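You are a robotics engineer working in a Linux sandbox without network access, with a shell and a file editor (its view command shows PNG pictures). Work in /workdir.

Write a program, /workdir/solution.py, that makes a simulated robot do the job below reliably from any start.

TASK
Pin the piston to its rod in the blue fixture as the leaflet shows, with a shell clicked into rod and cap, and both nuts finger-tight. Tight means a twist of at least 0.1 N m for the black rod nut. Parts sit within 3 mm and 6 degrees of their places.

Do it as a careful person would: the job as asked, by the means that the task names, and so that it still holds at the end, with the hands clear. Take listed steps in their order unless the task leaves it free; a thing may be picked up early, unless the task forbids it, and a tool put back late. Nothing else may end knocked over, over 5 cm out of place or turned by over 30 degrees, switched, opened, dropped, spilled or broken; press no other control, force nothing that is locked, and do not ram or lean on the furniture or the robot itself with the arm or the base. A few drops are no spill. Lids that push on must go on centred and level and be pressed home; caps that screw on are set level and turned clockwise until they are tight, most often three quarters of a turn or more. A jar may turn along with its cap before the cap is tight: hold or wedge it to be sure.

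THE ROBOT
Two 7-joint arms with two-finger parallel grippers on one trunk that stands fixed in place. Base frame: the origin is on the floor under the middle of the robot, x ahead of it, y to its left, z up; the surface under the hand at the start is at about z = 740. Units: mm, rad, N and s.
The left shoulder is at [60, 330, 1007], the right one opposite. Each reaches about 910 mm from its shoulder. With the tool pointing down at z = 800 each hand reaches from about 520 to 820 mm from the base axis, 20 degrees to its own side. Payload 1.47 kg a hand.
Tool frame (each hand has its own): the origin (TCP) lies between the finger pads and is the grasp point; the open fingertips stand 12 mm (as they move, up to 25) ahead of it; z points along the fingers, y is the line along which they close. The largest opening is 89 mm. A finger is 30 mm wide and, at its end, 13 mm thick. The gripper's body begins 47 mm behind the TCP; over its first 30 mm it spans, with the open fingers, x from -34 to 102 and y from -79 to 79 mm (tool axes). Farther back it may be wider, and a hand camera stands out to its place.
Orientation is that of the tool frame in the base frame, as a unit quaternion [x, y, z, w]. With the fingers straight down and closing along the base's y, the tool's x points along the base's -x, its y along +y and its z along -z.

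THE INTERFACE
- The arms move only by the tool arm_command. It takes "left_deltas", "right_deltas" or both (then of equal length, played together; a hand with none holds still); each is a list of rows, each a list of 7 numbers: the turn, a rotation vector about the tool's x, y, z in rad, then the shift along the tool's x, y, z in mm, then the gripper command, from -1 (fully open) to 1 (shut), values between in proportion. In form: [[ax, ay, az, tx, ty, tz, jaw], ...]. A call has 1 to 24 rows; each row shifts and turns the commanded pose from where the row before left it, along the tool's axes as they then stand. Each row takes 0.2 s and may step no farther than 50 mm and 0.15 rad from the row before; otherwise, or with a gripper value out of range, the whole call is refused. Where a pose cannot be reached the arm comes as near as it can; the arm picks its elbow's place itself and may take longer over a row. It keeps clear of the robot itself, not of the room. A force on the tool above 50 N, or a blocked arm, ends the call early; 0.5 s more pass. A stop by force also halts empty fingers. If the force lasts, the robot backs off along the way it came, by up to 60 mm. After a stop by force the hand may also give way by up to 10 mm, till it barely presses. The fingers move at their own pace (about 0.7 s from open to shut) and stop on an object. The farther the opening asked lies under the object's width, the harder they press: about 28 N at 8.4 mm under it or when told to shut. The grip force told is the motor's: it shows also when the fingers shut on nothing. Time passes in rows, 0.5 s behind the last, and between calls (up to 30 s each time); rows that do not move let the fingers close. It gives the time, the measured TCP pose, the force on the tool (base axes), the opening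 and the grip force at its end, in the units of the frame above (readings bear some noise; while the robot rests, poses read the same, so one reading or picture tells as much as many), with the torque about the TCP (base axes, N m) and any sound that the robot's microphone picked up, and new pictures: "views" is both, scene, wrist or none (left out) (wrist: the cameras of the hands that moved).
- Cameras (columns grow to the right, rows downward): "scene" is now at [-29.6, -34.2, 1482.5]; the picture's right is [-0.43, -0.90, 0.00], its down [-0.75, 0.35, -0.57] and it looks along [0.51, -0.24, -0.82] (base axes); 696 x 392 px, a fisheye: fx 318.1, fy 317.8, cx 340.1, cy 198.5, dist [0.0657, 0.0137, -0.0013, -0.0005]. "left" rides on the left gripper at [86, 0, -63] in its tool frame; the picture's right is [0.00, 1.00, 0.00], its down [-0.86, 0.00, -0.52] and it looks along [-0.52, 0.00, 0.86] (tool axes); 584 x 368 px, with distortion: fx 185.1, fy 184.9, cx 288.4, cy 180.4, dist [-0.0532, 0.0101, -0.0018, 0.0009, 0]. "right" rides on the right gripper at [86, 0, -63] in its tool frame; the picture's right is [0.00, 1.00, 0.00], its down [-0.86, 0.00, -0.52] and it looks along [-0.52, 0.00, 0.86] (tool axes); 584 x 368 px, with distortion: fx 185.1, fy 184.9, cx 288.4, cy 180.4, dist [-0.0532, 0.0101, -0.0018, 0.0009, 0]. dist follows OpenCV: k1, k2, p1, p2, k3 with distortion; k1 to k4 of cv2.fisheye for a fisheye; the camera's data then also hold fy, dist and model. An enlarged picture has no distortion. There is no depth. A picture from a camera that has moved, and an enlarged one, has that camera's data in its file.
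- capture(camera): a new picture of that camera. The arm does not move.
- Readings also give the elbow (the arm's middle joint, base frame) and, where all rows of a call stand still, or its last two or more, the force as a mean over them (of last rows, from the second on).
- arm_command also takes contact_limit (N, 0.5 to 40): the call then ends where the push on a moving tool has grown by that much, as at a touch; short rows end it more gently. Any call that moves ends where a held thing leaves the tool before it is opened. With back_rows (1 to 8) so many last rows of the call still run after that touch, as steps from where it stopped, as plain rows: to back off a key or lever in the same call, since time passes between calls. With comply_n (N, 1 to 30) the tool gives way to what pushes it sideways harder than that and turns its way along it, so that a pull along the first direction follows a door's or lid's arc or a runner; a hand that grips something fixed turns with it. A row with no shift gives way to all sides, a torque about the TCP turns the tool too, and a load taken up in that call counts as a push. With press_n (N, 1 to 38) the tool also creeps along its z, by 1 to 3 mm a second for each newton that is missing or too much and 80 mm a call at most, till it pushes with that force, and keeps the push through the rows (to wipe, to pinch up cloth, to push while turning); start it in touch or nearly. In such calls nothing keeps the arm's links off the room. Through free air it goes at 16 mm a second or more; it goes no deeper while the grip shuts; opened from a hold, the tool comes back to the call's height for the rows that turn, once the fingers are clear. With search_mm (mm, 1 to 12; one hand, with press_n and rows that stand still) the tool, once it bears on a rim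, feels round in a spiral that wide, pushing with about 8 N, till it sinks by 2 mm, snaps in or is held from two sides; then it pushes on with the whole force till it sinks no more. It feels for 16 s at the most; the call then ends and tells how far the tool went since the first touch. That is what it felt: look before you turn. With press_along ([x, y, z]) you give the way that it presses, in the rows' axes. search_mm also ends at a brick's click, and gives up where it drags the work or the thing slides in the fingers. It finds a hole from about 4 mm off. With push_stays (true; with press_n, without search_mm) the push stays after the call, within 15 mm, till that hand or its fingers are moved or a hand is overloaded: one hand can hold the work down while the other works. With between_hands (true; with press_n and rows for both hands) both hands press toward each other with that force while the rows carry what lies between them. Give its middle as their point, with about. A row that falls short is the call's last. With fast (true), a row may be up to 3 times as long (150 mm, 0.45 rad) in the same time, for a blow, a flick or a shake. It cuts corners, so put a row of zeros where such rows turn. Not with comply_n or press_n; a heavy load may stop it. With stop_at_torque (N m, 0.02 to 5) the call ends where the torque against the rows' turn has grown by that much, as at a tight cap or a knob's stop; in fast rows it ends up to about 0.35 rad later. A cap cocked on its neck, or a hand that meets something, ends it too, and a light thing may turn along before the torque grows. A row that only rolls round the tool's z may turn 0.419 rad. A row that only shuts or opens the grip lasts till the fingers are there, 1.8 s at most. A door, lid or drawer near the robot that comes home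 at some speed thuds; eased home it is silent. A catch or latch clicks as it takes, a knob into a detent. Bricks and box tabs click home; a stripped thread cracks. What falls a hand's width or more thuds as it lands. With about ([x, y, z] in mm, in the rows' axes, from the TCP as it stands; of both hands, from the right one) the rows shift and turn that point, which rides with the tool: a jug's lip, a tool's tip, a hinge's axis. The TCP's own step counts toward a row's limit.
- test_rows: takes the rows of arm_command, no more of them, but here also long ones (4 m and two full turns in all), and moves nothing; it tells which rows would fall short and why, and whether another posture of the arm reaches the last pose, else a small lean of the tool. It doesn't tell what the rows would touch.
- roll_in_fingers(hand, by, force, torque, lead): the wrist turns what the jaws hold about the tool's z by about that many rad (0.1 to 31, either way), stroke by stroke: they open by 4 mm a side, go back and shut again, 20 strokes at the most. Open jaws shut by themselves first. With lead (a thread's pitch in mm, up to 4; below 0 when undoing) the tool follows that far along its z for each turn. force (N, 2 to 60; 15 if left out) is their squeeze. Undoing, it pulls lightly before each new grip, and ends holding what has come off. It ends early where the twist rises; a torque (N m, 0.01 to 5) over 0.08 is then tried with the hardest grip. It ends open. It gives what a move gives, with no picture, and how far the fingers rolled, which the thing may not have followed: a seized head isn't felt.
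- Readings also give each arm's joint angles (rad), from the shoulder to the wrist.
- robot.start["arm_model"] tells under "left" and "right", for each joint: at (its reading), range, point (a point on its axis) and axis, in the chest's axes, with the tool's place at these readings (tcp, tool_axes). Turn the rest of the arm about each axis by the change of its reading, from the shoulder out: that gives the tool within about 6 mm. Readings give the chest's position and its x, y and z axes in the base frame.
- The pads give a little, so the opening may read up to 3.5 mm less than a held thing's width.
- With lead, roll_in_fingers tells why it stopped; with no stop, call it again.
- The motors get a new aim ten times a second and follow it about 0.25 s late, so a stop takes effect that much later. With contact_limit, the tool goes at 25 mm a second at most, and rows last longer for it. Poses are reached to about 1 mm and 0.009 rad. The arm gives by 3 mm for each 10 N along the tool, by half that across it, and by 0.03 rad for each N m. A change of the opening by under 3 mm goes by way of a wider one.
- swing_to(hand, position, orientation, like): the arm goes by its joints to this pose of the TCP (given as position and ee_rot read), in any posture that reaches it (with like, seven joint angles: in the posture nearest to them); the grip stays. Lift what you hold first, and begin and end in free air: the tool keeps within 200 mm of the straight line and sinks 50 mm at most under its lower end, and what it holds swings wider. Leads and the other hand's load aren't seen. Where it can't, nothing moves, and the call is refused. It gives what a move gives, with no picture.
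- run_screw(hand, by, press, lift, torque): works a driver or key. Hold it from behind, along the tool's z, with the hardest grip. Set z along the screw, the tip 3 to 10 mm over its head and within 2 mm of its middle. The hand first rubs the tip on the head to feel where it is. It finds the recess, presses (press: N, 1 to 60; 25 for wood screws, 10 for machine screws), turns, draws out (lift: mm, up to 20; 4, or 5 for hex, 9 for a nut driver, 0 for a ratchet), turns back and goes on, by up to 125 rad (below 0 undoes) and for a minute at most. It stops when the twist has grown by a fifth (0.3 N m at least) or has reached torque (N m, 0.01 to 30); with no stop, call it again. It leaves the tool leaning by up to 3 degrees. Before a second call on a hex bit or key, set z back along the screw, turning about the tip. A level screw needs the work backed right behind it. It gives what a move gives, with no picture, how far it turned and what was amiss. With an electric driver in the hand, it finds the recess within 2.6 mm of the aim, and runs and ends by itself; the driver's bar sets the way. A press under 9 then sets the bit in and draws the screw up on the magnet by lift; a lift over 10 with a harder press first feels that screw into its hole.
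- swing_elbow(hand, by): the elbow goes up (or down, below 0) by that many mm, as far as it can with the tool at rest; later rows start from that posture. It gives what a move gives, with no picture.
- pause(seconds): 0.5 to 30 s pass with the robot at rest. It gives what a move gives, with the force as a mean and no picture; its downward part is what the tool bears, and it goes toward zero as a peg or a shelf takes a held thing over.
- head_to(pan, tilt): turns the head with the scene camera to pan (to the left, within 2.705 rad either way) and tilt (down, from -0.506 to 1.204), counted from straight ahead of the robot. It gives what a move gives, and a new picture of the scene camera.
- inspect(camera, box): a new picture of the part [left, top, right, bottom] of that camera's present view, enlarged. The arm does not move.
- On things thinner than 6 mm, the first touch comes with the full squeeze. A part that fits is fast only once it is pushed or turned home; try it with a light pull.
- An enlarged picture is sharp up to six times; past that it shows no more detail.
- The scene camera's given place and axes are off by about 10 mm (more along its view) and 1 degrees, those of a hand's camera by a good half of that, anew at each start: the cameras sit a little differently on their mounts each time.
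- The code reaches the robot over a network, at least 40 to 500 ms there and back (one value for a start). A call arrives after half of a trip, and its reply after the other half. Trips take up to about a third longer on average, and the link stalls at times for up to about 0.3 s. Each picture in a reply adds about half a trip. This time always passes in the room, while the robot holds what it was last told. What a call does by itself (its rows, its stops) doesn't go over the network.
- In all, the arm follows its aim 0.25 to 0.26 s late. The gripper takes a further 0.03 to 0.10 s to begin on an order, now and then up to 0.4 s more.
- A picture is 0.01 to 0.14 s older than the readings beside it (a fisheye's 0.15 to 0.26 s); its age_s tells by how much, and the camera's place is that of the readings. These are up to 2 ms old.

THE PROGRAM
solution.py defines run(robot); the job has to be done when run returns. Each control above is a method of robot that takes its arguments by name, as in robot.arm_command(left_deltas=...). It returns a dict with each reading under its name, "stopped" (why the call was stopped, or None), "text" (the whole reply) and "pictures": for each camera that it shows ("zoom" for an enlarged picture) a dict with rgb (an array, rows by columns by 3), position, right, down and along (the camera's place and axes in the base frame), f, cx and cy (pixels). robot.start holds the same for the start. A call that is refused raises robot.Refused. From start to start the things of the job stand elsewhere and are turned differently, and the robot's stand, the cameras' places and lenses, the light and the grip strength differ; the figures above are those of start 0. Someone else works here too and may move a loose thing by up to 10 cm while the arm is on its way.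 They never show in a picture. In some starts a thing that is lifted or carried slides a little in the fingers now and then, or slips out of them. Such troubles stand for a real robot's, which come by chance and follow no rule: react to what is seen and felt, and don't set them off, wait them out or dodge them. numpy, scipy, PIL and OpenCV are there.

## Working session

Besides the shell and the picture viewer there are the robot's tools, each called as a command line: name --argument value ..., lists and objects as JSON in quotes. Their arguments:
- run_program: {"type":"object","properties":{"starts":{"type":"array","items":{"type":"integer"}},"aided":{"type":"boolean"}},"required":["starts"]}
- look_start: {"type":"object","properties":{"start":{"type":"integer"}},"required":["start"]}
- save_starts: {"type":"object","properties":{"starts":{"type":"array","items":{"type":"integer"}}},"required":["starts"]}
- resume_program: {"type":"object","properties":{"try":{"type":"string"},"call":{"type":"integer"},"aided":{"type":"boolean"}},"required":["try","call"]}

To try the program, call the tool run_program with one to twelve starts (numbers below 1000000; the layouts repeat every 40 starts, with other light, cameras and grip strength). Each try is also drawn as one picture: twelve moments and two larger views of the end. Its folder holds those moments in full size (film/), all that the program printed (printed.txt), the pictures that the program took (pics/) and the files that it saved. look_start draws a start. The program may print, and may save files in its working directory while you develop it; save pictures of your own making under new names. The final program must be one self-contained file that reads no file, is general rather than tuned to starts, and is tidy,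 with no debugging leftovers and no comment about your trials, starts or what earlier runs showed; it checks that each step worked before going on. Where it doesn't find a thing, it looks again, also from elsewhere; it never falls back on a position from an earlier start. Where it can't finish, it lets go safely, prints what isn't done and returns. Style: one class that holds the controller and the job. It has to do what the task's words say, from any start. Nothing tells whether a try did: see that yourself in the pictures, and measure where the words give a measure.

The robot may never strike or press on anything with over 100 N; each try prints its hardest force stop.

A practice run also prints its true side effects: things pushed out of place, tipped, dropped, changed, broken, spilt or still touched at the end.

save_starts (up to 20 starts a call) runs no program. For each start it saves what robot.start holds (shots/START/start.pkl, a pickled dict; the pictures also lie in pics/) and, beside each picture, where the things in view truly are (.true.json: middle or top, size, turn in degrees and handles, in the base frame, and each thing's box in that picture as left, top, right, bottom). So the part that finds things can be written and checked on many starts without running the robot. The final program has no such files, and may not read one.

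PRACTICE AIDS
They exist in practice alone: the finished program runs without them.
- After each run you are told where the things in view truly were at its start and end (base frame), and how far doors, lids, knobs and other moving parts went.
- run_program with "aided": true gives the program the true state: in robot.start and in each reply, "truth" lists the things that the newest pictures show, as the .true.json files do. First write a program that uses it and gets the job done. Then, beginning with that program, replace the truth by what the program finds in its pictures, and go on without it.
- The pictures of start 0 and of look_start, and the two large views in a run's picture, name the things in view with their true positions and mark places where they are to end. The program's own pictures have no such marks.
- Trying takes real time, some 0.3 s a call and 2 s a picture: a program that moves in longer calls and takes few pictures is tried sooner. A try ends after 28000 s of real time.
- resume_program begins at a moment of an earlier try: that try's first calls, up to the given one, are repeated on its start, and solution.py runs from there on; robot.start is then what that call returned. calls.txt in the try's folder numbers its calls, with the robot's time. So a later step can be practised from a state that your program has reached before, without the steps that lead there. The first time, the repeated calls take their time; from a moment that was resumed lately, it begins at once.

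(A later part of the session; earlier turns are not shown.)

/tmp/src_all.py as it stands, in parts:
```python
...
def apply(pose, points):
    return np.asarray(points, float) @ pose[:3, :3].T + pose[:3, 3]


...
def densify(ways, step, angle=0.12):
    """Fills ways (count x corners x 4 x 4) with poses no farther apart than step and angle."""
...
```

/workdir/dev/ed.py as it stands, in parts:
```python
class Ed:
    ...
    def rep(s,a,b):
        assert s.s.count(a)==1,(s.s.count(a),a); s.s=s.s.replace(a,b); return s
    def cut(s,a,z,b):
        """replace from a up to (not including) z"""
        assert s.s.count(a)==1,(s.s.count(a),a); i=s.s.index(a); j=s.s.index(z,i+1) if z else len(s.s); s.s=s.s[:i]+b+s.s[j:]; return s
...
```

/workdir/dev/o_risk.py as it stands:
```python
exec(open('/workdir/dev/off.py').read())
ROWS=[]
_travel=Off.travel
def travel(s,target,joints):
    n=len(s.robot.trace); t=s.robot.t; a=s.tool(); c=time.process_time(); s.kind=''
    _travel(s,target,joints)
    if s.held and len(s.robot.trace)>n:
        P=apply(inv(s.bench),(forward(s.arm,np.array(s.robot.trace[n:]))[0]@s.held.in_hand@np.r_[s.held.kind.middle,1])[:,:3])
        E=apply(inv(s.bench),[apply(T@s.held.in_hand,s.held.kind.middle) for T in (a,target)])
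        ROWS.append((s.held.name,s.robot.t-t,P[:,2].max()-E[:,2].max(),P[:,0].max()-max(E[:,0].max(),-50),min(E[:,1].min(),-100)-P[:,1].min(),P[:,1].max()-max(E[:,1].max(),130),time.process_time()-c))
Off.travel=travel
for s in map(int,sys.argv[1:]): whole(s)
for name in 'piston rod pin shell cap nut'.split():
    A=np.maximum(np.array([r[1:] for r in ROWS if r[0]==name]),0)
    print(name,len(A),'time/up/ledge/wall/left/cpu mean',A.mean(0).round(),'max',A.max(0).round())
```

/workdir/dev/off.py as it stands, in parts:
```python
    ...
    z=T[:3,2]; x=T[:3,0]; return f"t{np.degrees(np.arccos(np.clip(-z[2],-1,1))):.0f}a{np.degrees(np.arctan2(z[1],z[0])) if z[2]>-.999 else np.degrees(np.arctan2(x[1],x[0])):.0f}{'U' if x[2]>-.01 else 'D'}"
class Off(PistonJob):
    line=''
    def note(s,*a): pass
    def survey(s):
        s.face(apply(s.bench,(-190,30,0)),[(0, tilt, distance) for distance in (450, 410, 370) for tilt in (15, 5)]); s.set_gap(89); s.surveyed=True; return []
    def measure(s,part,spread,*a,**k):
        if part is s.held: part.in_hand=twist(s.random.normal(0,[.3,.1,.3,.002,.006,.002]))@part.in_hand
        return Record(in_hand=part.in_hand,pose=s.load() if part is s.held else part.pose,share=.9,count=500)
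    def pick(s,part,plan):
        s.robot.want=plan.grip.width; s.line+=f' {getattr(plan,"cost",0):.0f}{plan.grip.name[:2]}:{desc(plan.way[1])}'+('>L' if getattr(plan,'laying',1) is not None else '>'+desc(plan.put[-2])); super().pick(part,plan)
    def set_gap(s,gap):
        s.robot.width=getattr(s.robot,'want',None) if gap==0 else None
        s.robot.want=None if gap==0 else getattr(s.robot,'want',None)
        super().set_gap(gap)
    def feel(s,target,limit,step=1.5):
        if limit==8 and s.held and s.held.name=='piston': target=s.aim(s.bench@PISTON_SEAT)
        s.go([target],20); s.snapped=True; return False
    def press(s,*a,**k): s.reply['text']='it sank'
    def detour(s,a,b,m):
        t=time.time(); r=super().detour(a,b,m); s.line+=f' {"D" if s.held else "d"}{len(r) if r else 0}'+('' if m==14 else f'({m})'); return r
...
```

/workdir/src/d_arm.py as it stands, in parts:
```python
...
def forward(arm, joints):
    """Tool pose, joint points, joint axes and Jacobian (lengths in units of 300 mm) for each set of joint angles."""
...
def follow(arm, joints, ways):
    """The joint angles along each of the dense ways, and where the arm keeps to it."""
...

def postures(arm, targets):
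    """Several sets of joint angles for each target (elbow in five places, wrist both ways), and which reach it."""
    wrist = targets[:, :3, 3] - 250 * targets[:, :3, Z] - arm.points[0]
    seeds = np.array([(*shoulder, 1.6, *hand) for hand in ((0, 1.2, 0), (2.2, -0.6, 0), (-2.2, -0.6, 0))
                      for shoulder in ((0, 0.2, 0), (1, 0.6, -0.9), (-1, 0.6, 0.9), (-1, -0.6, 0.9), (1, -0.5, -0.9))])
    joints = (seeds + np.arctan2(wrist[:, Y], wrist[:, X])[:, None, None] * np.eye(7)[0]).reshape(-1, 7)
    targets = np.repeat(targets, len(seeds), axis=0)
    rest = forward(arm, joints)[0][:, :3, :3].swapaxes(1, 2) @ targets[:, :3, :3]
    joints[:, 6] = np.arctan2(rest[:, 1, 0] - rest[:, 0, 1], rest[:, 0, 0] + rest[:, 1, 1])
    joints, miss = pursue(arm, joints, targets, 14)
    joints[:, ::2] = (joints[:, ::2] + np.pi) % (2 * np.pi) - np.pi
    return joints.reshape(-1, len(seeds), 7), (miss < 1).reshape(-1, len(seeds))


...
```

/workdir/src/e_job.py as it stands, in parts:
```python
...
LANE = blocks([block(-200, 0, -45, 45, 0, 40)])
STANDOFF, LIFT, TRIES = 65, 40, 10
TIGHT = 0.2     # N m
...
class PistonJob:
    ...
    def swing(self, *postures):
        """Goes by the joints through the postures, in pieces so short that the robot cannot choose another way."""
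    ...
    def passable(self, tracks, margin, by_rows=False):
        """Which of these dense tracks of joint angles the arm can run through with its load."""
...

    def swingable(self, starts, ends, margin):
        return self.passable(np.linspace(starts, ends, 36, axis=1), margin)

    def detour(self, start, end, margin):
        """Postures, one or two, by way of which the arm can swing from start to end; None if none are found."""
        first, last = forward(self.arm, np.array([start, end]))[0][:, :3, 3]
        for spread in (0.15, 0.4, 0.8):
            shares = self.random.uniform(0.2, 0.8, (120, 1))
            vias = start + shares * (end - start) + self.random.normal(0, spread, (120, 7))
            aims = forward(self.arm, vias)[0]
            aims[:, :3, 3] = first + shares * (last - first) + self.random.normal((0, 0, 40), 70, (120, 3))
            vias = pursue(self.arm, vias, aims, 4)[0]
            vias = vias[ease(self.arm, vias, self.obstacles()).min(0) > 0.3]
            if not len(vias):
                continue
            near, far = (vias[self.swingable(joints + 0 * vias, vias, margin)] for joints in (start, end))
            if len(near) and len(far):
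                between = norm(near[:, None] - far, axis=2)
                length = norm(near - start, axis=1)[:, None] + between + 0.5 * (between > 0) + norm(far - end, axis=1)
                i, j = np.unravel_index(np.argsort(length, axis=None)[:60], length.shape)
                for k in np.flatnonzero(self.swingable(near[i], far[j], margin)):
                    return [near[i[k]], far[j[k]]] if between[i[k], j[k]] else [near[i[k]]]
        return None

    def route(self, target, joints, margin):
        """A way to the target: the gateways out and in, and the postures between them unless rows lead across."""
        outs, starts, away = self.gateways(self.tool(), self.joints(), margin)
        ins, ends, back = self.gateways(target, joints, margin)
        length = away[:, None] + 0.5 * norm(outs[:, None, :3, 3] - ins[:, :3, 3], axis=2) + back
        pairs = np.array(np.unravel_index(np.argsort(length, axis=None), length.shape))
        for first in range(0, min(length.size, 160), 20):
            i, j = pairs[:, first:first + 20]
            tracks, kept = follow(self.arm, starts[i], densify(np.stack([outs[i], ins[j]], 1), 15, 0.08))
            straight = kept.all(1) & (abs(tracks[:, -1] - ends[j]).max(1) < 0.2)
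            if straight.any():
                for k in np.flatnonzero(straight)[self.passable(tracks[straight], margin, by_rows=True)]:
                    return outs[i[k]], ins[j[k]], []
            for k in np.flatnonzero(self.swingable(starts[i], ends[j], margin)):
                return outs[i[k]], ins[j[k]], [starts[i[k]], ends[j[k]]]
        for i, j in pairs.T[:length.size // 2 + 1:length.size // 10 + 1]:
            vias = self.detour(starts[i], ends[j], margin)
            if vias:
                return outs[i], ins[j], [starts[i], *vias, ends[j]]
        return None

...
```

```bash
cd /workdir && cat > /tmp/e1.py <<'EOF'
exec(open('/workdir/dev/ed.py').read())
with Ed('d_arm.py') as e:
    e.rep('''def postures(arm, targets):''','''def bent_swings(arm, starts, ends, point, bow):
    """Postures from each start to its end, such that a point that rides with the tool goes straight but for a bow."""
    count = int(np.clip(abs(ends - starts).max() / 0.4, 2, 9)) + 1
    joints, shares = np.linspace(starts, ends, count, axis=1).reshape(-1, 7), np.linspace(0, 1, count)[:, None]
    first, last = (forward(arm, some)[0][:, None, :3] @ np.r_[point, 1] for some in (starts, ends))
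    aims = (first + shares * (last - first) + np.sqrt(4 * shares * (1 - shares)) * bow).reshape(-1, 3)
    for share in (0.4, 0.7, 1, 1, 1):
        tool, points, axes, _ = forward(arm, joints)
        places = tool[:, :3] @ np.r_[point, 1]
        slopes = np.cross(axes, places[:, None] - points)
        pull = np.linalg.solve(slopes.swapaxes(1, 2) @ slopes + 400 * np.eye(3), (aims - places)[..., None])
        joints = joints + share * (slopes @ pull)[..., 0]
    return joints.reshape(-1, count, 7)


def postures(arm, targets):''')
with Ed('e_job.py') as e:
    e.cut("    def swingable(self","    def detour(",'''    def swingable(self, corners, margin):
        """Which of these series of postures the arm can swing through."""
        tracks = np.linspace(corners[:, :-1], corners[:, 1:], 36 // (corners.shape[1] - 1) + 1, axis=2)
        return self.passable(tracks.reshape(len(corners), -1, 7), margin)

''')
    e.rep("vias[self.swingable(joints + 0 * vias, vias, margin)] for joints in (start, end))","vias[self.swingable(np.stack([joints + 0 * vias, vias], 1), margin)] for joints in (start, end))")
    e.rep("self.swingable(near[i], far[j], margin)","self.swingable(np.stack([near[i], far[j]], 1), margin)")
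    e.cut("        for first in range(0, min(length.size, 160), 20):","        for i, j in pairs.T[",'''        point = apply(self.held.in_hand, self.held.kind.middle) if self.held else np.zeros(3)
        inward = apply(self.bench, OVER_MAT) - (self.tool() + target)[:3, 3] / 2
        bows = [share * inward + (0, 0, rise) for share, rise in BOWS]
        for bow in [*bows, None] if self.held else [None, *bows]:
            for first in range(0, min(length.size, 160), 20):
                i, j = pairs[:, first:first + 20]
                if bow is (bows[0] if self.held else None):
                    for k in self.crossable(outs[i], ins[j], starts[i], ends[j], margin):
                        return outs[i[k]], ins[j[k]], []
                corners = np.stack([starts[i], ends[j]], 1) if bow is None else bent_swings(
                    self.arm, starts[i], ends[j], point, bow)
                for k in np.flatnonzero(self.swingable(corners, margin)):
                    return outs[i[k]], ins[j[k]], list(corners[k])
''')
    e.rep("    def detour(",'''    def crossable(self, outs, ins, starts, ends, margin):
        """Between which pairs of poses straight rows lead from the one posture to the other."""
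        tracks, kept = follow(self.arm, starts, densify(np.stack([outs, ins], 1), 15, 0.08))
        good = np.flatnonzero(kept.all(1) & (abs(tracks[:, -1] - ends).max(1) < 0.2))
        return good[self.passable(tracks[good], margin, by_rows=True)] if len(good) else good

    def detour(''')
    e.rep("STANDOFF, LIFT, TRIES =","OVER_MAT, BOWS = (-120, 50, 120), ((0, 0), (0.6, 0), (0, 60), (0.6, 60), (0, 130), (1, 130))\nSTANDOFF, LIFT, TRIES =")
with Ed('/workdir/dev/off.py') as e:
    e.rep("    def detour(s,a,b,m):","""    def swing(s,*p):
        if s.held and len(p)>2 and 'bow' in LAST: s.line+=f" b{LAST['bow'].round().astype(int).tolist()}".replace(', ',',')
        super().swing(*p)
    def detour(s,a,b,m):
        LAST.clear()""")
    e.rep("class Off(","LAST={}\n_bent=bent_swings\ndef bent_swings(*a): LAST['bow']=a[-1]; return _bent(*a)\nclass Off(")
EOF
python3 /tmp/e1.py; cat > dev/risk.sh <<'EOF'
(OMP_NUM_THREADS=1 python3 dev/o_risk.py 3 14 17 18 > /tmp/r1.txt &  OMP_NUM_THREADS=1 python3 dev/o_risk.py 6 10 22 34 > /tmp/r2.txt; wait); tail -qn6 /tmp/r1.txt /tmp/r2.txt; grep -ho " [Dd][0-9]" /tmp/r[12].txt | sort | uniq -c | tr '\n' ' '; grep -ho "TROUBLE[^|]*\|[0-9]*s n[0-9]*" /tmp/r[12].txt | tr '\n' ' '
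EOF
bash dev/risk.sh; head -4 /tmp/r1.txt | cut -c1-700
```

```text
piston 5 time/up/ledge/wall/left/cpu mean [14. 43.  0.  0.  0.  1.] max [21. 66.  0.  0.  0.  2.]
rod 4 time/up/ledge/wall/left/cpu mean [23. 14.  0.  0.  0.  1.] max [27. 39.  0.  0.  0.  1.]
pin 4 time/up/ledge/wall/left/cpu mean [ 28. 144.  24.  48.   2.   4.] max [ 35. 208.  43.  69.   9.   5.]
shell 9 time/up/ledge/wall/left/cpu mean [ 6. 10.  0.  0.  0.  1.] max [10. 72.  0.  0.  0.  1.]
cap 11 time/up/ledge/wall/left/cpu mean [13. 33.  0.  0.  3.  1.] max [22. 66.  0.  0. 30.  2.]
nut 8 time/up/ledge/wall/left/cpu mean [9. 5. 0. 0. 0. 1.] max [16. 40.  0.  0.  0.  1.]
piston 4 time/up/ledge/wall/left/cpu mean [13. 18.  0.  0.  0.  0.] max [21. 23.  0.  0.  0.  1.]
rod 6 time/up/ledge/wall/left/cpu mean [18. 41.  0.  0.  0.  1.] max [ 24. 112.   0.   0.   2.   1.]
pin 4 time/up/ledge/wall/left/cpu mean [23. 94. 22. 36.  0.  2.] max [ 27. 186.  44.  84.   0.   4.]
shell 8 time/up/ledge/wall/left/cpu mean [ 8. 17. 14.  0.  6.  1.] max [ 23.  59. 110.   0.  51.   4.]
cap 11 time/up/ledge/wall/left/cpu mean [16. 37.  0.  0.  0.  1.] max [22. 70.  0.  0.  0.  2.]
nut 12 time/up/ledge/wall/left/cpu mean [ 6. 11.  0.  0.  0.  0.] max [15. 64.  0.  0.  0.  1.]
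      1  D0       5  D2 56s n344 57s n407 38s n369 38s n403 55s n416 49s n445 62s n462 39s n371 3  |room |piston 5sk:t50a-38U>t50a0U |rod 8en:t15a152U>t75a0D b[0,0,0] |pin 8en:t20a180D>t20a-0D D2 |push |shell1 2ed:t0a72U>t0a90U b[0,0,0] |shell2 2ed:t0a85U>t0a82U |cap 17:t10a172D>L 12:t60a-90U>L b[0,0,0] 6:t30a120D>t60a0U b[0,0,0] |nut1 4fl:t0a22U>t0a0U |nut2 3fl:t0a-28U>t0a0U |nut3 56s n344
14  |room |piston 1ed:t0a-58U>t0a-0U b[0,0,0] 16:t30a-55D>L b[0,0,0] 5sk:t50a-150U>t50a0U b[0,0,0] |rod 8en:t15a-157U>t75a0D b[0,0,0] |pin 7en:t20a180D>t20a-0D b[-4,60,27] |push |shell1 2ed:t0a100U>t0a90U b[0,0,0] |shell2 1ed:t0a120U>t0a86U b[0,0,0] |cap 16:t0a-4U>L 13:t60a-30U>L b[0,0,0] 6:t30a90D>t60a0U b[0,0,0] |nut1 3fl:t0a104U>t0a0U b[0,0,0] |nut2 10fl:t0a118U>t0a8U b[0,0,0] |nut3 57s n407
17  |room |piston 5sk:t40a-78U>t40a0U b[0,0,0] |rod 6en:t5a-178D>t85a-0U b[0,0,0] |pin 7en:t20a180D>t20a-0D D2 |push |shell1 2ed:t0a110U>t0a90U b[0,0,0] |shell2 3ed:t0a99U>t0a71U |cap 14:t70a-19D>L b[0,0,0] 6:t20a120D>t70a0U b[0,0,0] |nut1 13fl:t0a-136U>t0a84U b[0,0,0] |nut2 5fl:t0a61U>t0a0U b[0,0,0] |nut3 38s n369
18  |room |piston 5sk:t50a-111U>t50a0U b[0,0,0] |rod 8en:t0a-165U>t90a0D b[0,0,0] |pin 7en:t20a180D>t20a-0D D2 |push |shell1 2ed:t0a74U>t0a90U |shell2 2ed:t0a106U>t0a29U b[3,13,22] |cap 19:t0a29U>L 11:t60a-120U>L b[0,0,0] 6:t0a30U>t90a0D b[0,0,0] |nut1 6fl:t0a89U>t0a0U b[0,0,0] |nut2 6fl:t0a-120U>t0a-8U b[0,0,0] |nut3 38s n403
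```

```bash
cd /workdir; ls; ls src dev runs; wc -l src/*
```

```text
dev
lay.py
pics
runs
shots
solution.py
src
start0
dev:
armview.py
b1.py
b2.py
b3.py
base.py
build.py
bundle.py
cases.py
dimfit.py
drops.sh
e1.py
e2.py
e3.py
e4.py
ed.py
f1.py
f2.py
f3.py
f4.py
f5.py
f6.py
f7.py
fake.py
fix.pkl
fix2.pkl
geo.py
h1.py
harness.py
he17.pkl
inhand.py
k1.py
k2.py
kin.py
lib.py
models.py
mont.py
o_all.py
o_risk.py
o_room.py
off.py
p_all.py
parts.pkl
plib.py
refusals.pkl
risk.sh
room.txt
seg.sh
state.py
sum.sh
t_all.py
t_collect.py
t_creep.py
t_drop.py
t_fold.py
t_nut.py
t_prec.py
t_ref.py
t_swing.py
tr.sh
tri.py
v4.py
why.py

runs:
003_start1
004_start0
005_start0
006_start0
007_start17
008_start0
008_start11
008_start20
008_start30
009_start10
009_start12
009_start14
009_start18
009_start22
009_start25
009_start32
009_start35
009_start37
009_start38
010_start17
010_start20
010_start3
011_start17
012_start17
012_start20
012_start3
013_start17
014_start17
015_start0
015_start17
015_start20
015_start3
016_start0
016_start20
016_start3
017_start3
018_start17
019_start0
019_start17
019_start20
019_start3
020_start0
020_start13
020_start20
020_start3
020_start36
020_start6
021_start6
022_start6
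023_start1
023_start15
023_start16
023_start19
023_start2
023_start21
023_start24
023_start4
023_start5
023_start7
023_start8
023_start9
024_start14
024_start30
024_start54
024_start70
025_start14
025_start30
025_start54
025_start70
026_start14
027_start15
027_start16
027_start23
027_start24
027_start26
027_start27
027_start28
027_start29
027_start31
027_start7
027_start8
027_start9
028_start10
028_start11
028_start14
028_start16
028_start17
028_start18
028_start20
028_start22
028_start3
028_start33
028_start34
028_start6
029_start10
029_start11
029_start14
029_start16
029_start17
029_start18
029_start22
029_start3
029_start33
029_start34
029_start39
029_start6

src:
a_geometry.py
b_models.py
c_vision.py
d_arm.py
e_job.py
f_handling.py
g_steps.py
h_whole.py
z_run.py
   236 src/a_geometry.py
   259 src/b_models.py
   324 src/c_vision.py
   129 src/d_arm.py
   490 src/e_job.py
   307 src/f_handling.py
   258 src/g_steps.py
    57 src/h_whole.py
     4 src/z_run.py
  2064 total
```

```bash
cd /workdir; cat src/e_job.py
```

```text
# ---------------------------------------------------------------- the job

PARKED = shift(380, 380, 1100)
ROBOT_ITSELF = blocks([block(-90, 40, -50, 50, 700, 1600), block(-100, 500, 250, 480, 1050, 1450),
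                       block(-50, 150, 240, 420, 700, 1300), block(-100, 160, -500, 500, 600, 740)])
LITTER = blocks([block(-290, 125, -227, 320, 0, 40)])
LANE = blocks([block(-200, 0, -45, 45, 0, 40)])
OVER_MAT, BOWS = (-120, 50, 120), ((0, 0), (0.6, 0), (0, 60), (0.6, 60), (0, 130), (1, 130))
STANDOFF, LIFT, TRIES = 65, 40, 10
TIGHT = 0.2     # N m
LOOKOUTS = (-190, 30), (-120, -110), (-120, 150), (-250, 0)
TILES = [[(x, y, 0) for x in xs for y in ys] for xs, ys in (
    ((-290, -60), (-215, 80)), ((-290, -60), (20, 320)), ((-110, 125), (-215, 80)), ((-110, 125), (20, 320)),
    ((105, 260), (-215, 320)))]
ON_TABLE, IN_HAND, SLID = (4, 4, 0.3, 0.2, 0.2, 5), (0.4, 0.3, 0.4, 0.4, 0.6, 0.4), (2, 0.4, 2, 2, 4, 2)
HUNG = (0.8, 1, 0.15, 0.1, 0.3, 0.6)
SEATS = dict(   # where a part comes from, its play on the way, and how far off it may sit; in mm and degrees
    piston=((-56, 0, 0), (2, 2, 0.2, 0.2, 0.2, 3), (2, 2.5, 2, 2, 2, 4)),
    rod=((0, 0, 20), (1, 1.5, 0.5, 0.5, 0.7, 1), (3, 3, 2, 2, 2, 4)),
    pin=((-20, 0, 0), (3, 1, 1, 0.1, 1, 1), (9, 3, 3, 9, 5, 5)),
    cap=((0, 0, -35), (1, 1, 1, 1, 1, 1), (2.5, 2.5, 2, 2.5, 4, 4)))
WAYS_UP = [(turn(Z, azimuth) @ turn(Y, tilt))[:3, Z] for azimuth, tilt in
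           ((0, 0), (180, 37), (90, 37), (-90, 37), (-45, 45), (135, 20), (-135, 20), (90, 9), (180, 90))]


def rows_along(corners, step, jaw):
    poses = densify(np.array([corners]), step, 0.13)[0]
    return [[*np.roll(untwist(inv(a) @ b), 3).tolist(), jaw] for a, b in zip(poses, poses[1:])]


def lowering(poses):
    """Paths that lower a part to these poses."""
    return np.stack([shift(z=LIFT) @ poses, poses], 1)


class PistonJob:
    """Drives the right arm through the leaflet's steps. Whatever goes wrong in a step raises RuntimeError."""

    def __init__(self, robot):
        self.robot, self.reply = robot, robot.start
        self.arm = make_arm(robot.start)
        self.lens = robot.start['pictures']['right']
        self.correction = np.eye(4)     # from the camera's given pose to its true one
        self.biases = []                # from the tool's reading to its pose in each picture
        self.aimed = self.tool()        # where the tool comes to rest under the present command
        self.jaw = -1.0
        self.way_out = []               # poses by which the hand leaves the work that it is at
        self.bench = None               # pose of the fixture
        self.surveyed = False           # whether all that lies on the table is known
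        self.backgrounds = {}           # how the bench looked from each lookout at first, without the parts
        self.held = self.grip = None
        self.snapped = False
        self.mishaps = 0                # in the present step
        self.random = np.random.default_rng(0)
        kinds = dict(piston=piston_kind(), rod=rod_kind(), pin=pin_kind(), cap=cap_kind(), shell=shell_kind(),
                     nut=nut_kind())
        self.parts = [Record(number=number, name=name, kind=kinds[name], pose=None, in_hand=None, place=None)
                      for number, name in enumerate(('piston', 'rod', 'cap', 'pin', 'shell', 'shell', 'nut', 'nut'))]
        self.piston, self.rod, self.cap, self.pin = self.parts[:4]

    # ------------------------------------------------------------ controller

    def call(self, control, **arguments):
        reply = getattr(self.robot, control)(**arguments)
        self.reply = {**self.reply, **reply}
        self.snapped |= 'snap' in reply['text']
        return reply

    def act(self, control, **arguments):
        """Moves the robot and watches the load; tells why the move was stopped, if it was."""
        reply = self.call(control, **arguments)
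        self.aimed = self.tool()
        if self.held and (self.gap() < self.grip.width - 5 or 'left the tool' in reply['text']
                          or 'thud' in reply['text']):
            raise RuntimeError(f'the {self.held.name} has slipped')
        return reply['stopped']

    def reading(self, hand='right'):
        return frame(self.reply[f'{hand}_position'], Rotation.from_quat(self.reply[f'{hand}_ee_rot']).as_matrix())

    def bias(self):
        return np.median(self.biases or [np.zeros(6)], 0)

    def tool(self):
        return compound(self.bias(), self.reading())

    def joints(self):
        return np.array(self.reply['right_joint angles'])

    def gap(self):
        return float(np.clip(self.reply['right_finger_gap'], 0, WIDEST))

    def send(self, rows, hand='right', **options):
        for first in range(0, len(rows), 24):
            stopped = self.act('arm_command', **{f'{hand}_deltas': rows[first:first + 24]}, **options)
            if stopped:
                return stopped
        return None

    def go(self, corners, step, **options):
        """Goes straight from corner to corner. After slow moves the reading's scatter is averaged out."""
        stopped = self.send(rows_along([self.aimed, *corners], step, self.jaw), **options)
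        error = untwist(inv(corners[-1]) @ self.tool())
        if not stopped and step < 6 and norm(error[:3]) < 1.6:
            self.aimed = corners[-1] @ twist(0.4 * error)
        return stopped

    def move(self, *corners, step=40):
        """Goes through the corners and makes sure of arriving."""
        for _ in range(2):
            stopped = self.go(corners, step)
            distance, angle = offset(self.tool(), corners[-1])
            if stopped or distance > 25:
                raise RuntimeError(f'a move ended {distance:.0f} mm short ({stopped})')
            if distance < 5 and angle < 2:
                return
            corners = corners[-1:]
        raise RuntimeError('the arm does not reach its aim')

    def glide(self, target):
        """Goes straight to a target, the last bit in short legs that take out the arm's lag."""
        way = densify(np.array([[self.aimed, target]]), 1)[0]
        for short, step in ((7, 12), (3.5, 4), (0, 4)):
            if short == 0 or len(way) > short + 2:
                self.move(way[-1 - int(short)], step=step)

    def feel(self, target, limit, step=1.5):
        """Goes gently toward the target; tells whether a touch ended the move."""
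        return bool(self.go([target], step, contact_limit=limit))

    def press(self, direction, force, seconds, **options):
        along = (np.array(direction, float) @ self.tool()[:3, :3]).tolist()
        self.send([[0, 0, 0, 0, 0, 0, self.jaw]] * round(5 * seconds), press_n=force, press_along=along, **options)

    def set_gap(self, gap):
        self.jaw, aimed = float(np.clip(1 - 2 * gap / WIDEST, -1, 1)), self.aimed
        self.send([[0, 0, 0, 0, 0, 0, self.jaw]])
        if offset(aimed, self.aimed)[0] < 1.6:
            self.aimed = aimed

    def swing(self, *postures):
        """Goes by the joints through the postures, in pieces so short that the robot cannot choose another way."""
        for start, end in zip([self.joints(), *postures], postures):
            change = abs((end - start) * (1, 1, 1, 1, 1, 1, 0.6)).max()
            for joints in np.linspace(start, end, int(change / 0.3 + 0.75) + 1)[1:]:
                pose = forward(self.arm, joints[None])[0][0]
                try:
                    stopped = self.act('swing_to', hand='right', position=pose[:3, 3].tolist(), like=joints.tolist(),
                                       orientation=Rotation.from_matrix(pose[:3, :3]).as_quat().tolist())
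                except self.robot.Refused:
                    stopped = self.go([pose], 20)
                if stopped or abs(self.joints() - joints).max() > 1.2:
                    raise RuntimeError(f'a swing went astray ({stopped})')

    # ------------------------------------------------------------ finding a way

    def furniture(self):
        return [(SURROUNDINGS, self.bench), (FIXTURE.boxes, self.bench), (PIN_HOLDER.boxes, self.bench @ HOLDER),
                (ROBOT_ITSELF, np.eye(4))]

    def obstacles(self, without=(), aloft=False):
        """All that the hand must keep clear of; aloft, or before a survey, that is all low on the table."""
        parts = [(part.kind.boxes, part.pose) for part in self.parts
                 if part.pose is not None and part is not self.held and part not in without]
        return gather(self.furniture() + parts + [(LITTER, self.bench)] * (aloft or not self.surveyed))

    def hand_and_load(self):
        load = [(self.held.kind.boxes, self.held.in_hand)] if self.held else []
        return gather([(hand_boxes(round(self.gap())), np.eye(4)), *load])

    def in_free_air(self, poses, margin):
        """Whether the hand and its load are clear of everything, and the load is over the table's free part."""
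        free = clearance(poses, self.hand_and_load(), self.obstacles(aloft=True), far=margin + 1) > margin
        x, y, _ = np.moveaxis(apply(inv(self.bench), poses[..., :3, 3]), -1, 0)
        return free & (x > MAT[0] + 15) & (y < MAT[3] + 15) if self.held else free

    def gateways(self, pose, joints, margin):
        """Places in free air to which straight ways lead from a pose, with their joint angles and distances."""
        lengths, fixed = np.arange(0, 241, 10), self.obstacles()
        righting = np.cross(pose[:3, Z], (0, 0, -1)) / 150
        steps = [np.r_[direction, 0, 0, 0] for direction in (-pose[:3, Z], *WAYS_UP)]
        steps += [np.r_[direction, righting] for direction in WAYS_UP[:3]]
        ways = np.array([[compound(length * step, pose) for length in lengths] for step in steps])
        track, kept = follow(self.arm, np.tile(joints, (len(ways), 1)), ways)
        margins, room = ease(self.arm, track, fixed), clearance(ways, self.hand_and_load(), fixed, far=6)
        kept &= (margins > np.minimum(margins[..., :1], 0) - 0.1).all(0) & (room > room[:, :1] - 2)
        free = np.logical_and.accumulate(kept, 1) & (margins[:2].min(0) > 0) & self.in_free_air(ways, margin + 4)
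        free &= np.cumsum(free, 1) % 5 == 1
        free[1:, 0] = False
        return ways[free], track[free], lengths[free.nonzero()[1]]

    def passable(self, tracks, margin, by_rows=False):
        """Which of these dense tracks of joint angles the arm can run through with its load."""
        good = ease(self.arm, tracks, self.obstacles())[:3 if by_rows else 2].min((0, 2)) > 0
        for some in (np.s_[3::6], np.s_[:]):
            if good.any():
                tools = forward(self.arm, tracks[good, some].reshape(-1, 7))[0]
                good[good] = self.in_free_air(tools, margin).reshape(good.sum(), -1).all(1)
        return good

    def swingable(self, corners, margin):
        """Which of these series of postures the arm can swing through."""
        tracks = np.linspace(corners[:, :-1], corners[:, 1:], 36 // (corners.shape[1] - 1) + 1, axis=2)
        return self.passable(tracks.reshape(len(corners), -1, 7), margin)

    def crossable(self, outs, ins, starts, ends, margin):
        """Between which pairs of poses straight rows lead from the one posture to the other."""
        tracks, kept = follow(self.arm, starts, densify(np.stack([outs, ins], 1), 15, 0.08))
        good = np.flatnonzero(kept.all(1) & (abs(tracks[:, -1] - ends).max(1) < 0.2))
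        return good[self.passable(tracks[good], margin, by_rows=True)] if len(good) else good

    def detour(self, start, end, margin):
        """Postures, one or two, by way of which the arm can swing from start to end; None if none are found."""
        first, last = forward(self.arm, np.array([start, end]))[0][:, :3, 3]
        for spread in (0.15, 0.4, 0.8):
            shares = self.random.uniform(0.2, 0.8, (120, 1))
            vias = start + shares * (end - start) + self.random.normal(0, spread, (120, 7))
            aims = forward(self.arm, vias)[0]
            aims[:, :3, 3] = first + shares * (last - first) + self.random.normal((0, 0, 40), 70, (120, 3))
            vias = pursue(self.arm, vias, aims, 4)[0]
            vias = vias[ease(self.arm, vias, self.obstacles()).min(0) > 0.3]
            if not len(vias):
                continue
            near, far = (vias[self.swingable(np.stack([joints + 0 * vias, vias], 1), margin)] for joints in (start, end))
            if len(near) and len(far):
                between = norm(near[:, None] - far, axis=2)
                length = norm(near - start, axis=1)[:, None] + between + 0.5 * (between > 0) + norm(far - end, axis=1)
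                i, j = np.unravel_index(np.argsort(length, axis=None)[:60], length.shape)
                for k in np.flatnonzero(self.swingable(np.stack([near[i], far[j]], 1), margin)):
                    return [near[i[k]], far[j[k]]] if between[i[k], j[k]] else [near[i[k]]]
        return None

    def route(self, target, joints, margin):
        """A way to the target: the gateways out and in, and the postures between them unless rows lead across."""
        outs, starts, away = self.gateways(self.tool(), self.joints(), margin)
        ins, ends, back = self.gateways(target, joints, margin)
        length = away[:, None] + 0.5 * norm(outs[:, None, :3, 3] - ins[:, :3, 3], axis=2) + back
        pairs = np.array(np.unravel_index(np.argsort(length, axis=None), length.shape))
        point = apply(self.held.in_hand, self.held.kind.middle) if self.held else np.zeros(3)
        inward = apply(self.bench, OVER_MAT) - (self.tool() + target)[:3, 3] / 2
        bows = [share * inward + (0, 0, rise) for share, rise in BOWS]
        for bow in [*bows, None] if self.held else [None, *bows]:
            for first in range(0, min(length.size, 160), 20):
                i, j = pairs[:, first:first + 20]
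                if bow is (bows[0] if self.held else None):
                    for k in self.crossable(outs[i], ins[j], starts[i], ends[j], margin):
                        return outs[i[k]], ins[j[k]], []
                corners = np.stack([starts[i], ends[j]], 1) if bow is None else bent_swings(
                    self.arm, starts[i], ends[j], point, bow)
                for k in np.flatnonzero(self.swingable(corners, margin)):
                    return outs[i[k]], ins[j[k]], list(corners[k])
        for i, j in pairs.T[:length.size // 2 + 1:length.size // 10 + 1]:
            vias = self.detour(starts[i], ends[j], margin)
            if vias:
                return outs[i], ins[j], [starts[i], *vias, ends[j]]
        return None

    def travel(self, target, joints):
        """Brings the hand through free air to the target, arriving in the given posture."""
        step = 25 if self.held else 40
        for margin in (14, 14, 10, 10, 6):
            found = self.route(target, joints, margin)
            if not found:
                continue
            out, gateway, postures = found
            if not postures:
                self.move(out, gateway, target, step=step)
                return
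            if offset(self.tool(), out)[0] > 4:
                self.move(out, step=step)
            self.swing(*postures)
            if max(offset(self.tool(), target)) > 4:
                self.move(target, step=step)
            return
        raise RuntimeError('no clear way leads there')

    # ------------------------------------------------------------ looking

    def take(self, reply, camera):
        view = make_view(reply['pictures'][camera], self.correction, self.gap())
        reading, before = self.reading(), self.bias()
        self.biases.append(untwist(frame(view.tool[:3, 3] - reading[:3, 3], view.tool[:3, :3] @ reading[:3, :3].T)))
        self.aimed = compound(self.bias() - before, self.aimed)
        return view

    def look(self, points, margin=8):
        """An enlarged picture that holds the points, with so many mm around them."""
        lens = self.lens
        wide = Record(camera=self.tool() @ CAMERA @ self.correction, f=lens['f'], centre=(lens['cx'], lens['cy']),
                      bend=lens['dist'])
        pixels, size = project(wide, points), np.array(lens['rgb'].shape[1::-1])
        half = np.maximum(np.ptp(pixels, axis=0) / 2 + margin * magnification(wide, np.mean(points, 0)), size / 14)
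        half = np.minimum(half, size / 2 - 1)
        middle = np.clip((pixels.min(0) + pixels.max(0)) / 2, half, size - 1 - half)
        box = np.r_[middle - half, middle + half].round().astype(int).tolist()
        return self.take(self.call('inspect', camera='right', box=box), 'zoom')

    def face(self, point, stances):
        """Points the camera at a place from the first easy one of the (azimuth, tilt, distance) stances."""
        poses = np.array([frame(point, (hand_axes(azimuth, tilt) @ CAMERA)[:3, :3]) @ shift(z=-distance) @ inv(CAMERA)
                          for azimuth, tilt, distance in stances])
        fixed = self.obstacles()
        cost, joints = best_postures(self.arm, poses[:, None], fixed, self.joints())
        cost += 0.3 * np.arange(len(poses))
        cost[clearance(poses, self.hand_and_load(), fixed) < 19] = np.inf
        if np.isfinite(cost.min()):
            self.travel(poses[cost.argmin()], joints[cost.argmin()])
        return np.isfinite(cost.min())

    def screens(self, view, without=()):
        """What may hide a part in this view."""
        things = [(finger_shapes(view.gap).whole, view.tool), (FIXTURE.shape, self.bench),
                  (PIN_HOLDER.shape, self.bench @ HOLDER)]
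        for part in self.parts:
            pose = view.tool @ part.in_hand if part is self.held else part.pose
            if pose is not None and part not in without:
                things.append((part.kind.shape, pose))
        return things

    # ------------------------------------------------------------ getting ready

    def park_left_arm(self):
        start = self.reading('left')
        for _ in range(2):
            self.send(rows_along([self.reading('left'), frame(PARKED[:3, 3], start[:3, :3])], 45, -1.0), hand='left')
            if self.reading('left')[Y, 3] > PARKED[Y, 3] - 30:
                return
        raise RuntimeError('the left arm does not get out of the way')

    def find_bench(self):
        view = make_view(self.lens, self.correction, WIDEST)
        for x, y in ((0, 0), (60, 60), (-60, 60), (0, 60)):
            if x or y:
                self.move(shift(x, y) @ self.tool())
                view = self.take(self.call('capture', camera='right'), 'right')
            self.bench = find_mat(view)
            if self.bench is not None:
                return
        raise RuntimeError('the mat with the fixture is not to be seen')

    def sight_fixture(self):
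        """Fits the fixture, wherever the camera's error puts it in the picture."""
        view = self.look(apply(self.bench, FIXTURE.shape.points), margin=22)
        screens = [(finger_shapes(view.gap).whole, view.tool)]
        pose, _ = slide(view, FIXTURE.shape, self.bench, 35, screens)
        result = fit([view], FIXTURE.shape, pose, (15, 15, 15, 2, 2, 2), lambda _: screens, basis=pose,
                     reaches=(5, 3.5, 2.5, 1.6, 1, 0.7))
        return view, result

    def sight_fingers(self):
        shapes = finger_shapes(round(self.gap(), 1))
        view = self.look(apply(self.tool(), shapes.plates.points), margin=4)
        pose = view.camera @ inv(CAMERA @ self.correction)
        pose, _ = slide(view, shapes.plates, pose, 4, [(shapes.links, pose)])
        return view, fit([view], shapes.plates, pose, (3, 3, 3, 0.3, 0.3, 0.3), lambda _: [(shapes.links, pose)],
                         basis=pose, reaches=(1.2, 0.8, 0.5, 0.4))

    def calibrate(self):
        """Finds the fixture and the camera's true place on the hand."""
        sightings, fingers, misfit = [], [], np.inf
        for azimuth, tilt in ((0, 45), (-60, 45), (-90, 15), (60, 15), (0, 5), (-30, 25), (30, 35), (-60, 0)):
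            stances = [(azimuth * share, tilt + more, distance) for share in (1, 0.7) for more in (0, -10, 10)
                       for distance in (260, 310)]
            if not self.face(apply(self.bench, (0, 0, 70)), stances):
                continue
            view, result = self.sight_fixture()
            if result.share > 0.5:
                sightings = [(view, result), *(seen for seen in sightings if seen[1].share > 0.8 * result.share)]
                self.correction, self.bench, misfit = solve_camera(sightings, fingers, self.bench)
            if len(sightings) >= 5 and misfit < 2:
                break
        else:
            raise RuntimeError('the fixture cannot be measured')
        for y in (40, 110, -30):
            self.face(apply(self.bench, (-110, y, 0)), [(0, 25, 230), (0, 10, 230), (-40, 20, 230)])
            for gap in (WIDEST, 30):
                self.set_gap(gap)
                view, result = self.sight_fingers()
                if result.share > 0.5:
                    fingers.append((view, result))
            self.set_gap(WIDEST)
            if fingers:
                break
        self.correction, self.bench, _ = solve_camera(sightings, fingers, self.bench)

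    # ------------------------------------------------------------ finding the parts

    def find_parts(self, view, wanted):
        """Checks that the wanted parts lie where they were, and searches the view for those that do not."""
        maps, screens = colour_maps(view, self.bench), self.screens(view, without=wanted)
        holder = screens.pop(2)
        for shape, pose in screens:
            blank_out(maps, view, shape, pose)
        fixed, level = gather(self.furniture()), self.bench[Z, 3]

        def accept(part, results, enough=1.1):
            best = max(results, key=lambda result: result.merit, default=None)
            good = best and (best.share > enough or best.share > 0.6 and best.merit > 0.35)
            part.pose = settled(part.kind, best.pose, level) if good else None
            if good:
                screens.append((part.kind.shape, part.pose))
                blank_out(maps, view, *screens[-1])

        screens.append(holder)
        for part in wanted:
            last = self.bench @ HOLDER @ shift(z=27.5) if part.pose is None and part.name == 'pin' else part.pose
            accept(part, [] if last is None else [judge(view, part.kind, last, maps, screens)], enough=0.85)
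        blank_out(maps, view, *holder)
        for part in wanted:
            if part.pose is None:
                results = []
                for pose, unusual in candidates(view, part.kind, maps, screens, level):
                    if clearance(shift(z=4) @ pose, part.kind.boxes, fixed) > -5:
                        results.append(judge(view, part.kind, pose, maps, screens))
                        results[-1].merit *= 0.75 if unusual else 1
                accept(part, results)

    def hunt(self, part, views):
        """The pose of a part that has fallen onto or against something, from the lookouts' views; None if not found."""
        marks = []
        for lookout, view in views.items():
            maps, (fingers, *others) = colour_maps(view, self.bench), self.screens(view)
            news = dict(changed=changes(view, self.backgrounds.get(lookout, view), self.bench[Z, 3] + 40))
            for screen in (fingers, *others):
                blank_out(maps, view, *screen)
            for screen in (fingers, *others[2:]):
                blank_out(news, view, *screen)
            marks.append(np.where(maps['mat'], np.where(maps[part.kind.colour], 1, -0.6), news['changed']))
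        views, fixed, results = list(views.values()), gather(self.furniture()), []
        for pose, cover in tumble(views, marks, part.kind, self.bench, self.random):
            result = fit(views, part.kind.shape, pose, (5, 5, 5, 10, 10, 10), self.screens,
                         reaches=(*np.geomspace(max(3, part.kind.size / 30), 2, 4), 1.3, 1))
            result.merit = result.share + 0.5 * cover
            if result.share > 0.5 and cover > 0.2 and clearance(result.pose, part.kind.boxes, fixed) > -12:
                results.append(result)
            if len(results) >= 5 and max(found.share for found in results) > 0.75:
                break
        if not results:
            return None
        pose = max(results, key=lambda result: result.merit).pose
        return pose @ turn(X, -np.degrees(np.arctan2(pose[Z, Y], pose[Z, Z]))) if part.name == 'pin' else pose

    def overlook(self, x, y):
        return any(self.face(apply(self.bench, (x, y, 0)), [(0, tilt, distance)])
                   for distance in (450, 410, 370) for tilt in (15, 5))

    def survey(self):
        """Brings the places of the loose parts up to date, looking from elsewhere while one is missing.

        Gives those that do not lie properly on the table.
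        """
        wanted, views = self.loose(seen=False), {}
        for lookout in LOOKOUTS:
            if (wanted or not self.backgrounds) and self.overlook(*lookout):
                self.set_gap(WIDEST)
                views[lookout] = join_views([self.look(apply(self.bench, tile), margin=0) for tile in TILES])
                self.find_parts(views[lookout], wanted)
                wanted = [part for part in wanted if part.pose is None]
        for part in wanted:
            part.pose = self.hunt(part, views)
        for lookout, view in views.items():
            if lookout not in self.backgrounds:
                self.backgrounds[lookout] = without(view, self.screens(view)[3:])
        self.surveyed = True
        return [part for part in wanted if part.pose is not None]

    def loose(self, seen=True):
        return [part for part in self.parts if not part.place and (part.pose is not None or not seen)]

    def measure(self, part, spread, moves=(np.eye(4),), reach=6):
        """Fits a part from close by; spread tells how far it may be from where it is thought to be.

        Failing that it is sought within reach of where the moves take it, a held part's in the tool's axes.
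        """
        held, shape = part is self.held, part.kind.shape
        extent = [self.load()] if held else [part.pose, *(part.pose @ move for move in moves)]
        view = self.look(np.concatenate([apply(pose, shape.points) for pose in extent]), margin=reach + 2)
        screens, plane = self.screens(view, without=[part]), None if held else np.eye(3)[Z]
        poses = [view.tool @ move @ part.in_hand if held else part.pose @ move for move in moves]
        slid = sorted((slide(view, shape, pose, reach, screens, plane) for pose in poses), key=lambda found: -found[1])
        starts = [(view.tool @ part.in_hand if held else part.pose, spread)]
        starts += [(pose, SLID if held else spread) for pose, _ in slid[:6]]
        results = [fit([view], shape, *start, lambda _: screens, view.tool if held else None,
                       reaches=(2.5, 1.6, 1, 0.6, 0.4)) for start in starts]
        for result in results:
            result.share *= min(1, result.count / (0.4 * results[0].count + 1))
            result.in_hand = inv(view.tool) @ result.pose
        return max(results, key=lambda result: result.share + 0.06 * (result is results[0]))
```

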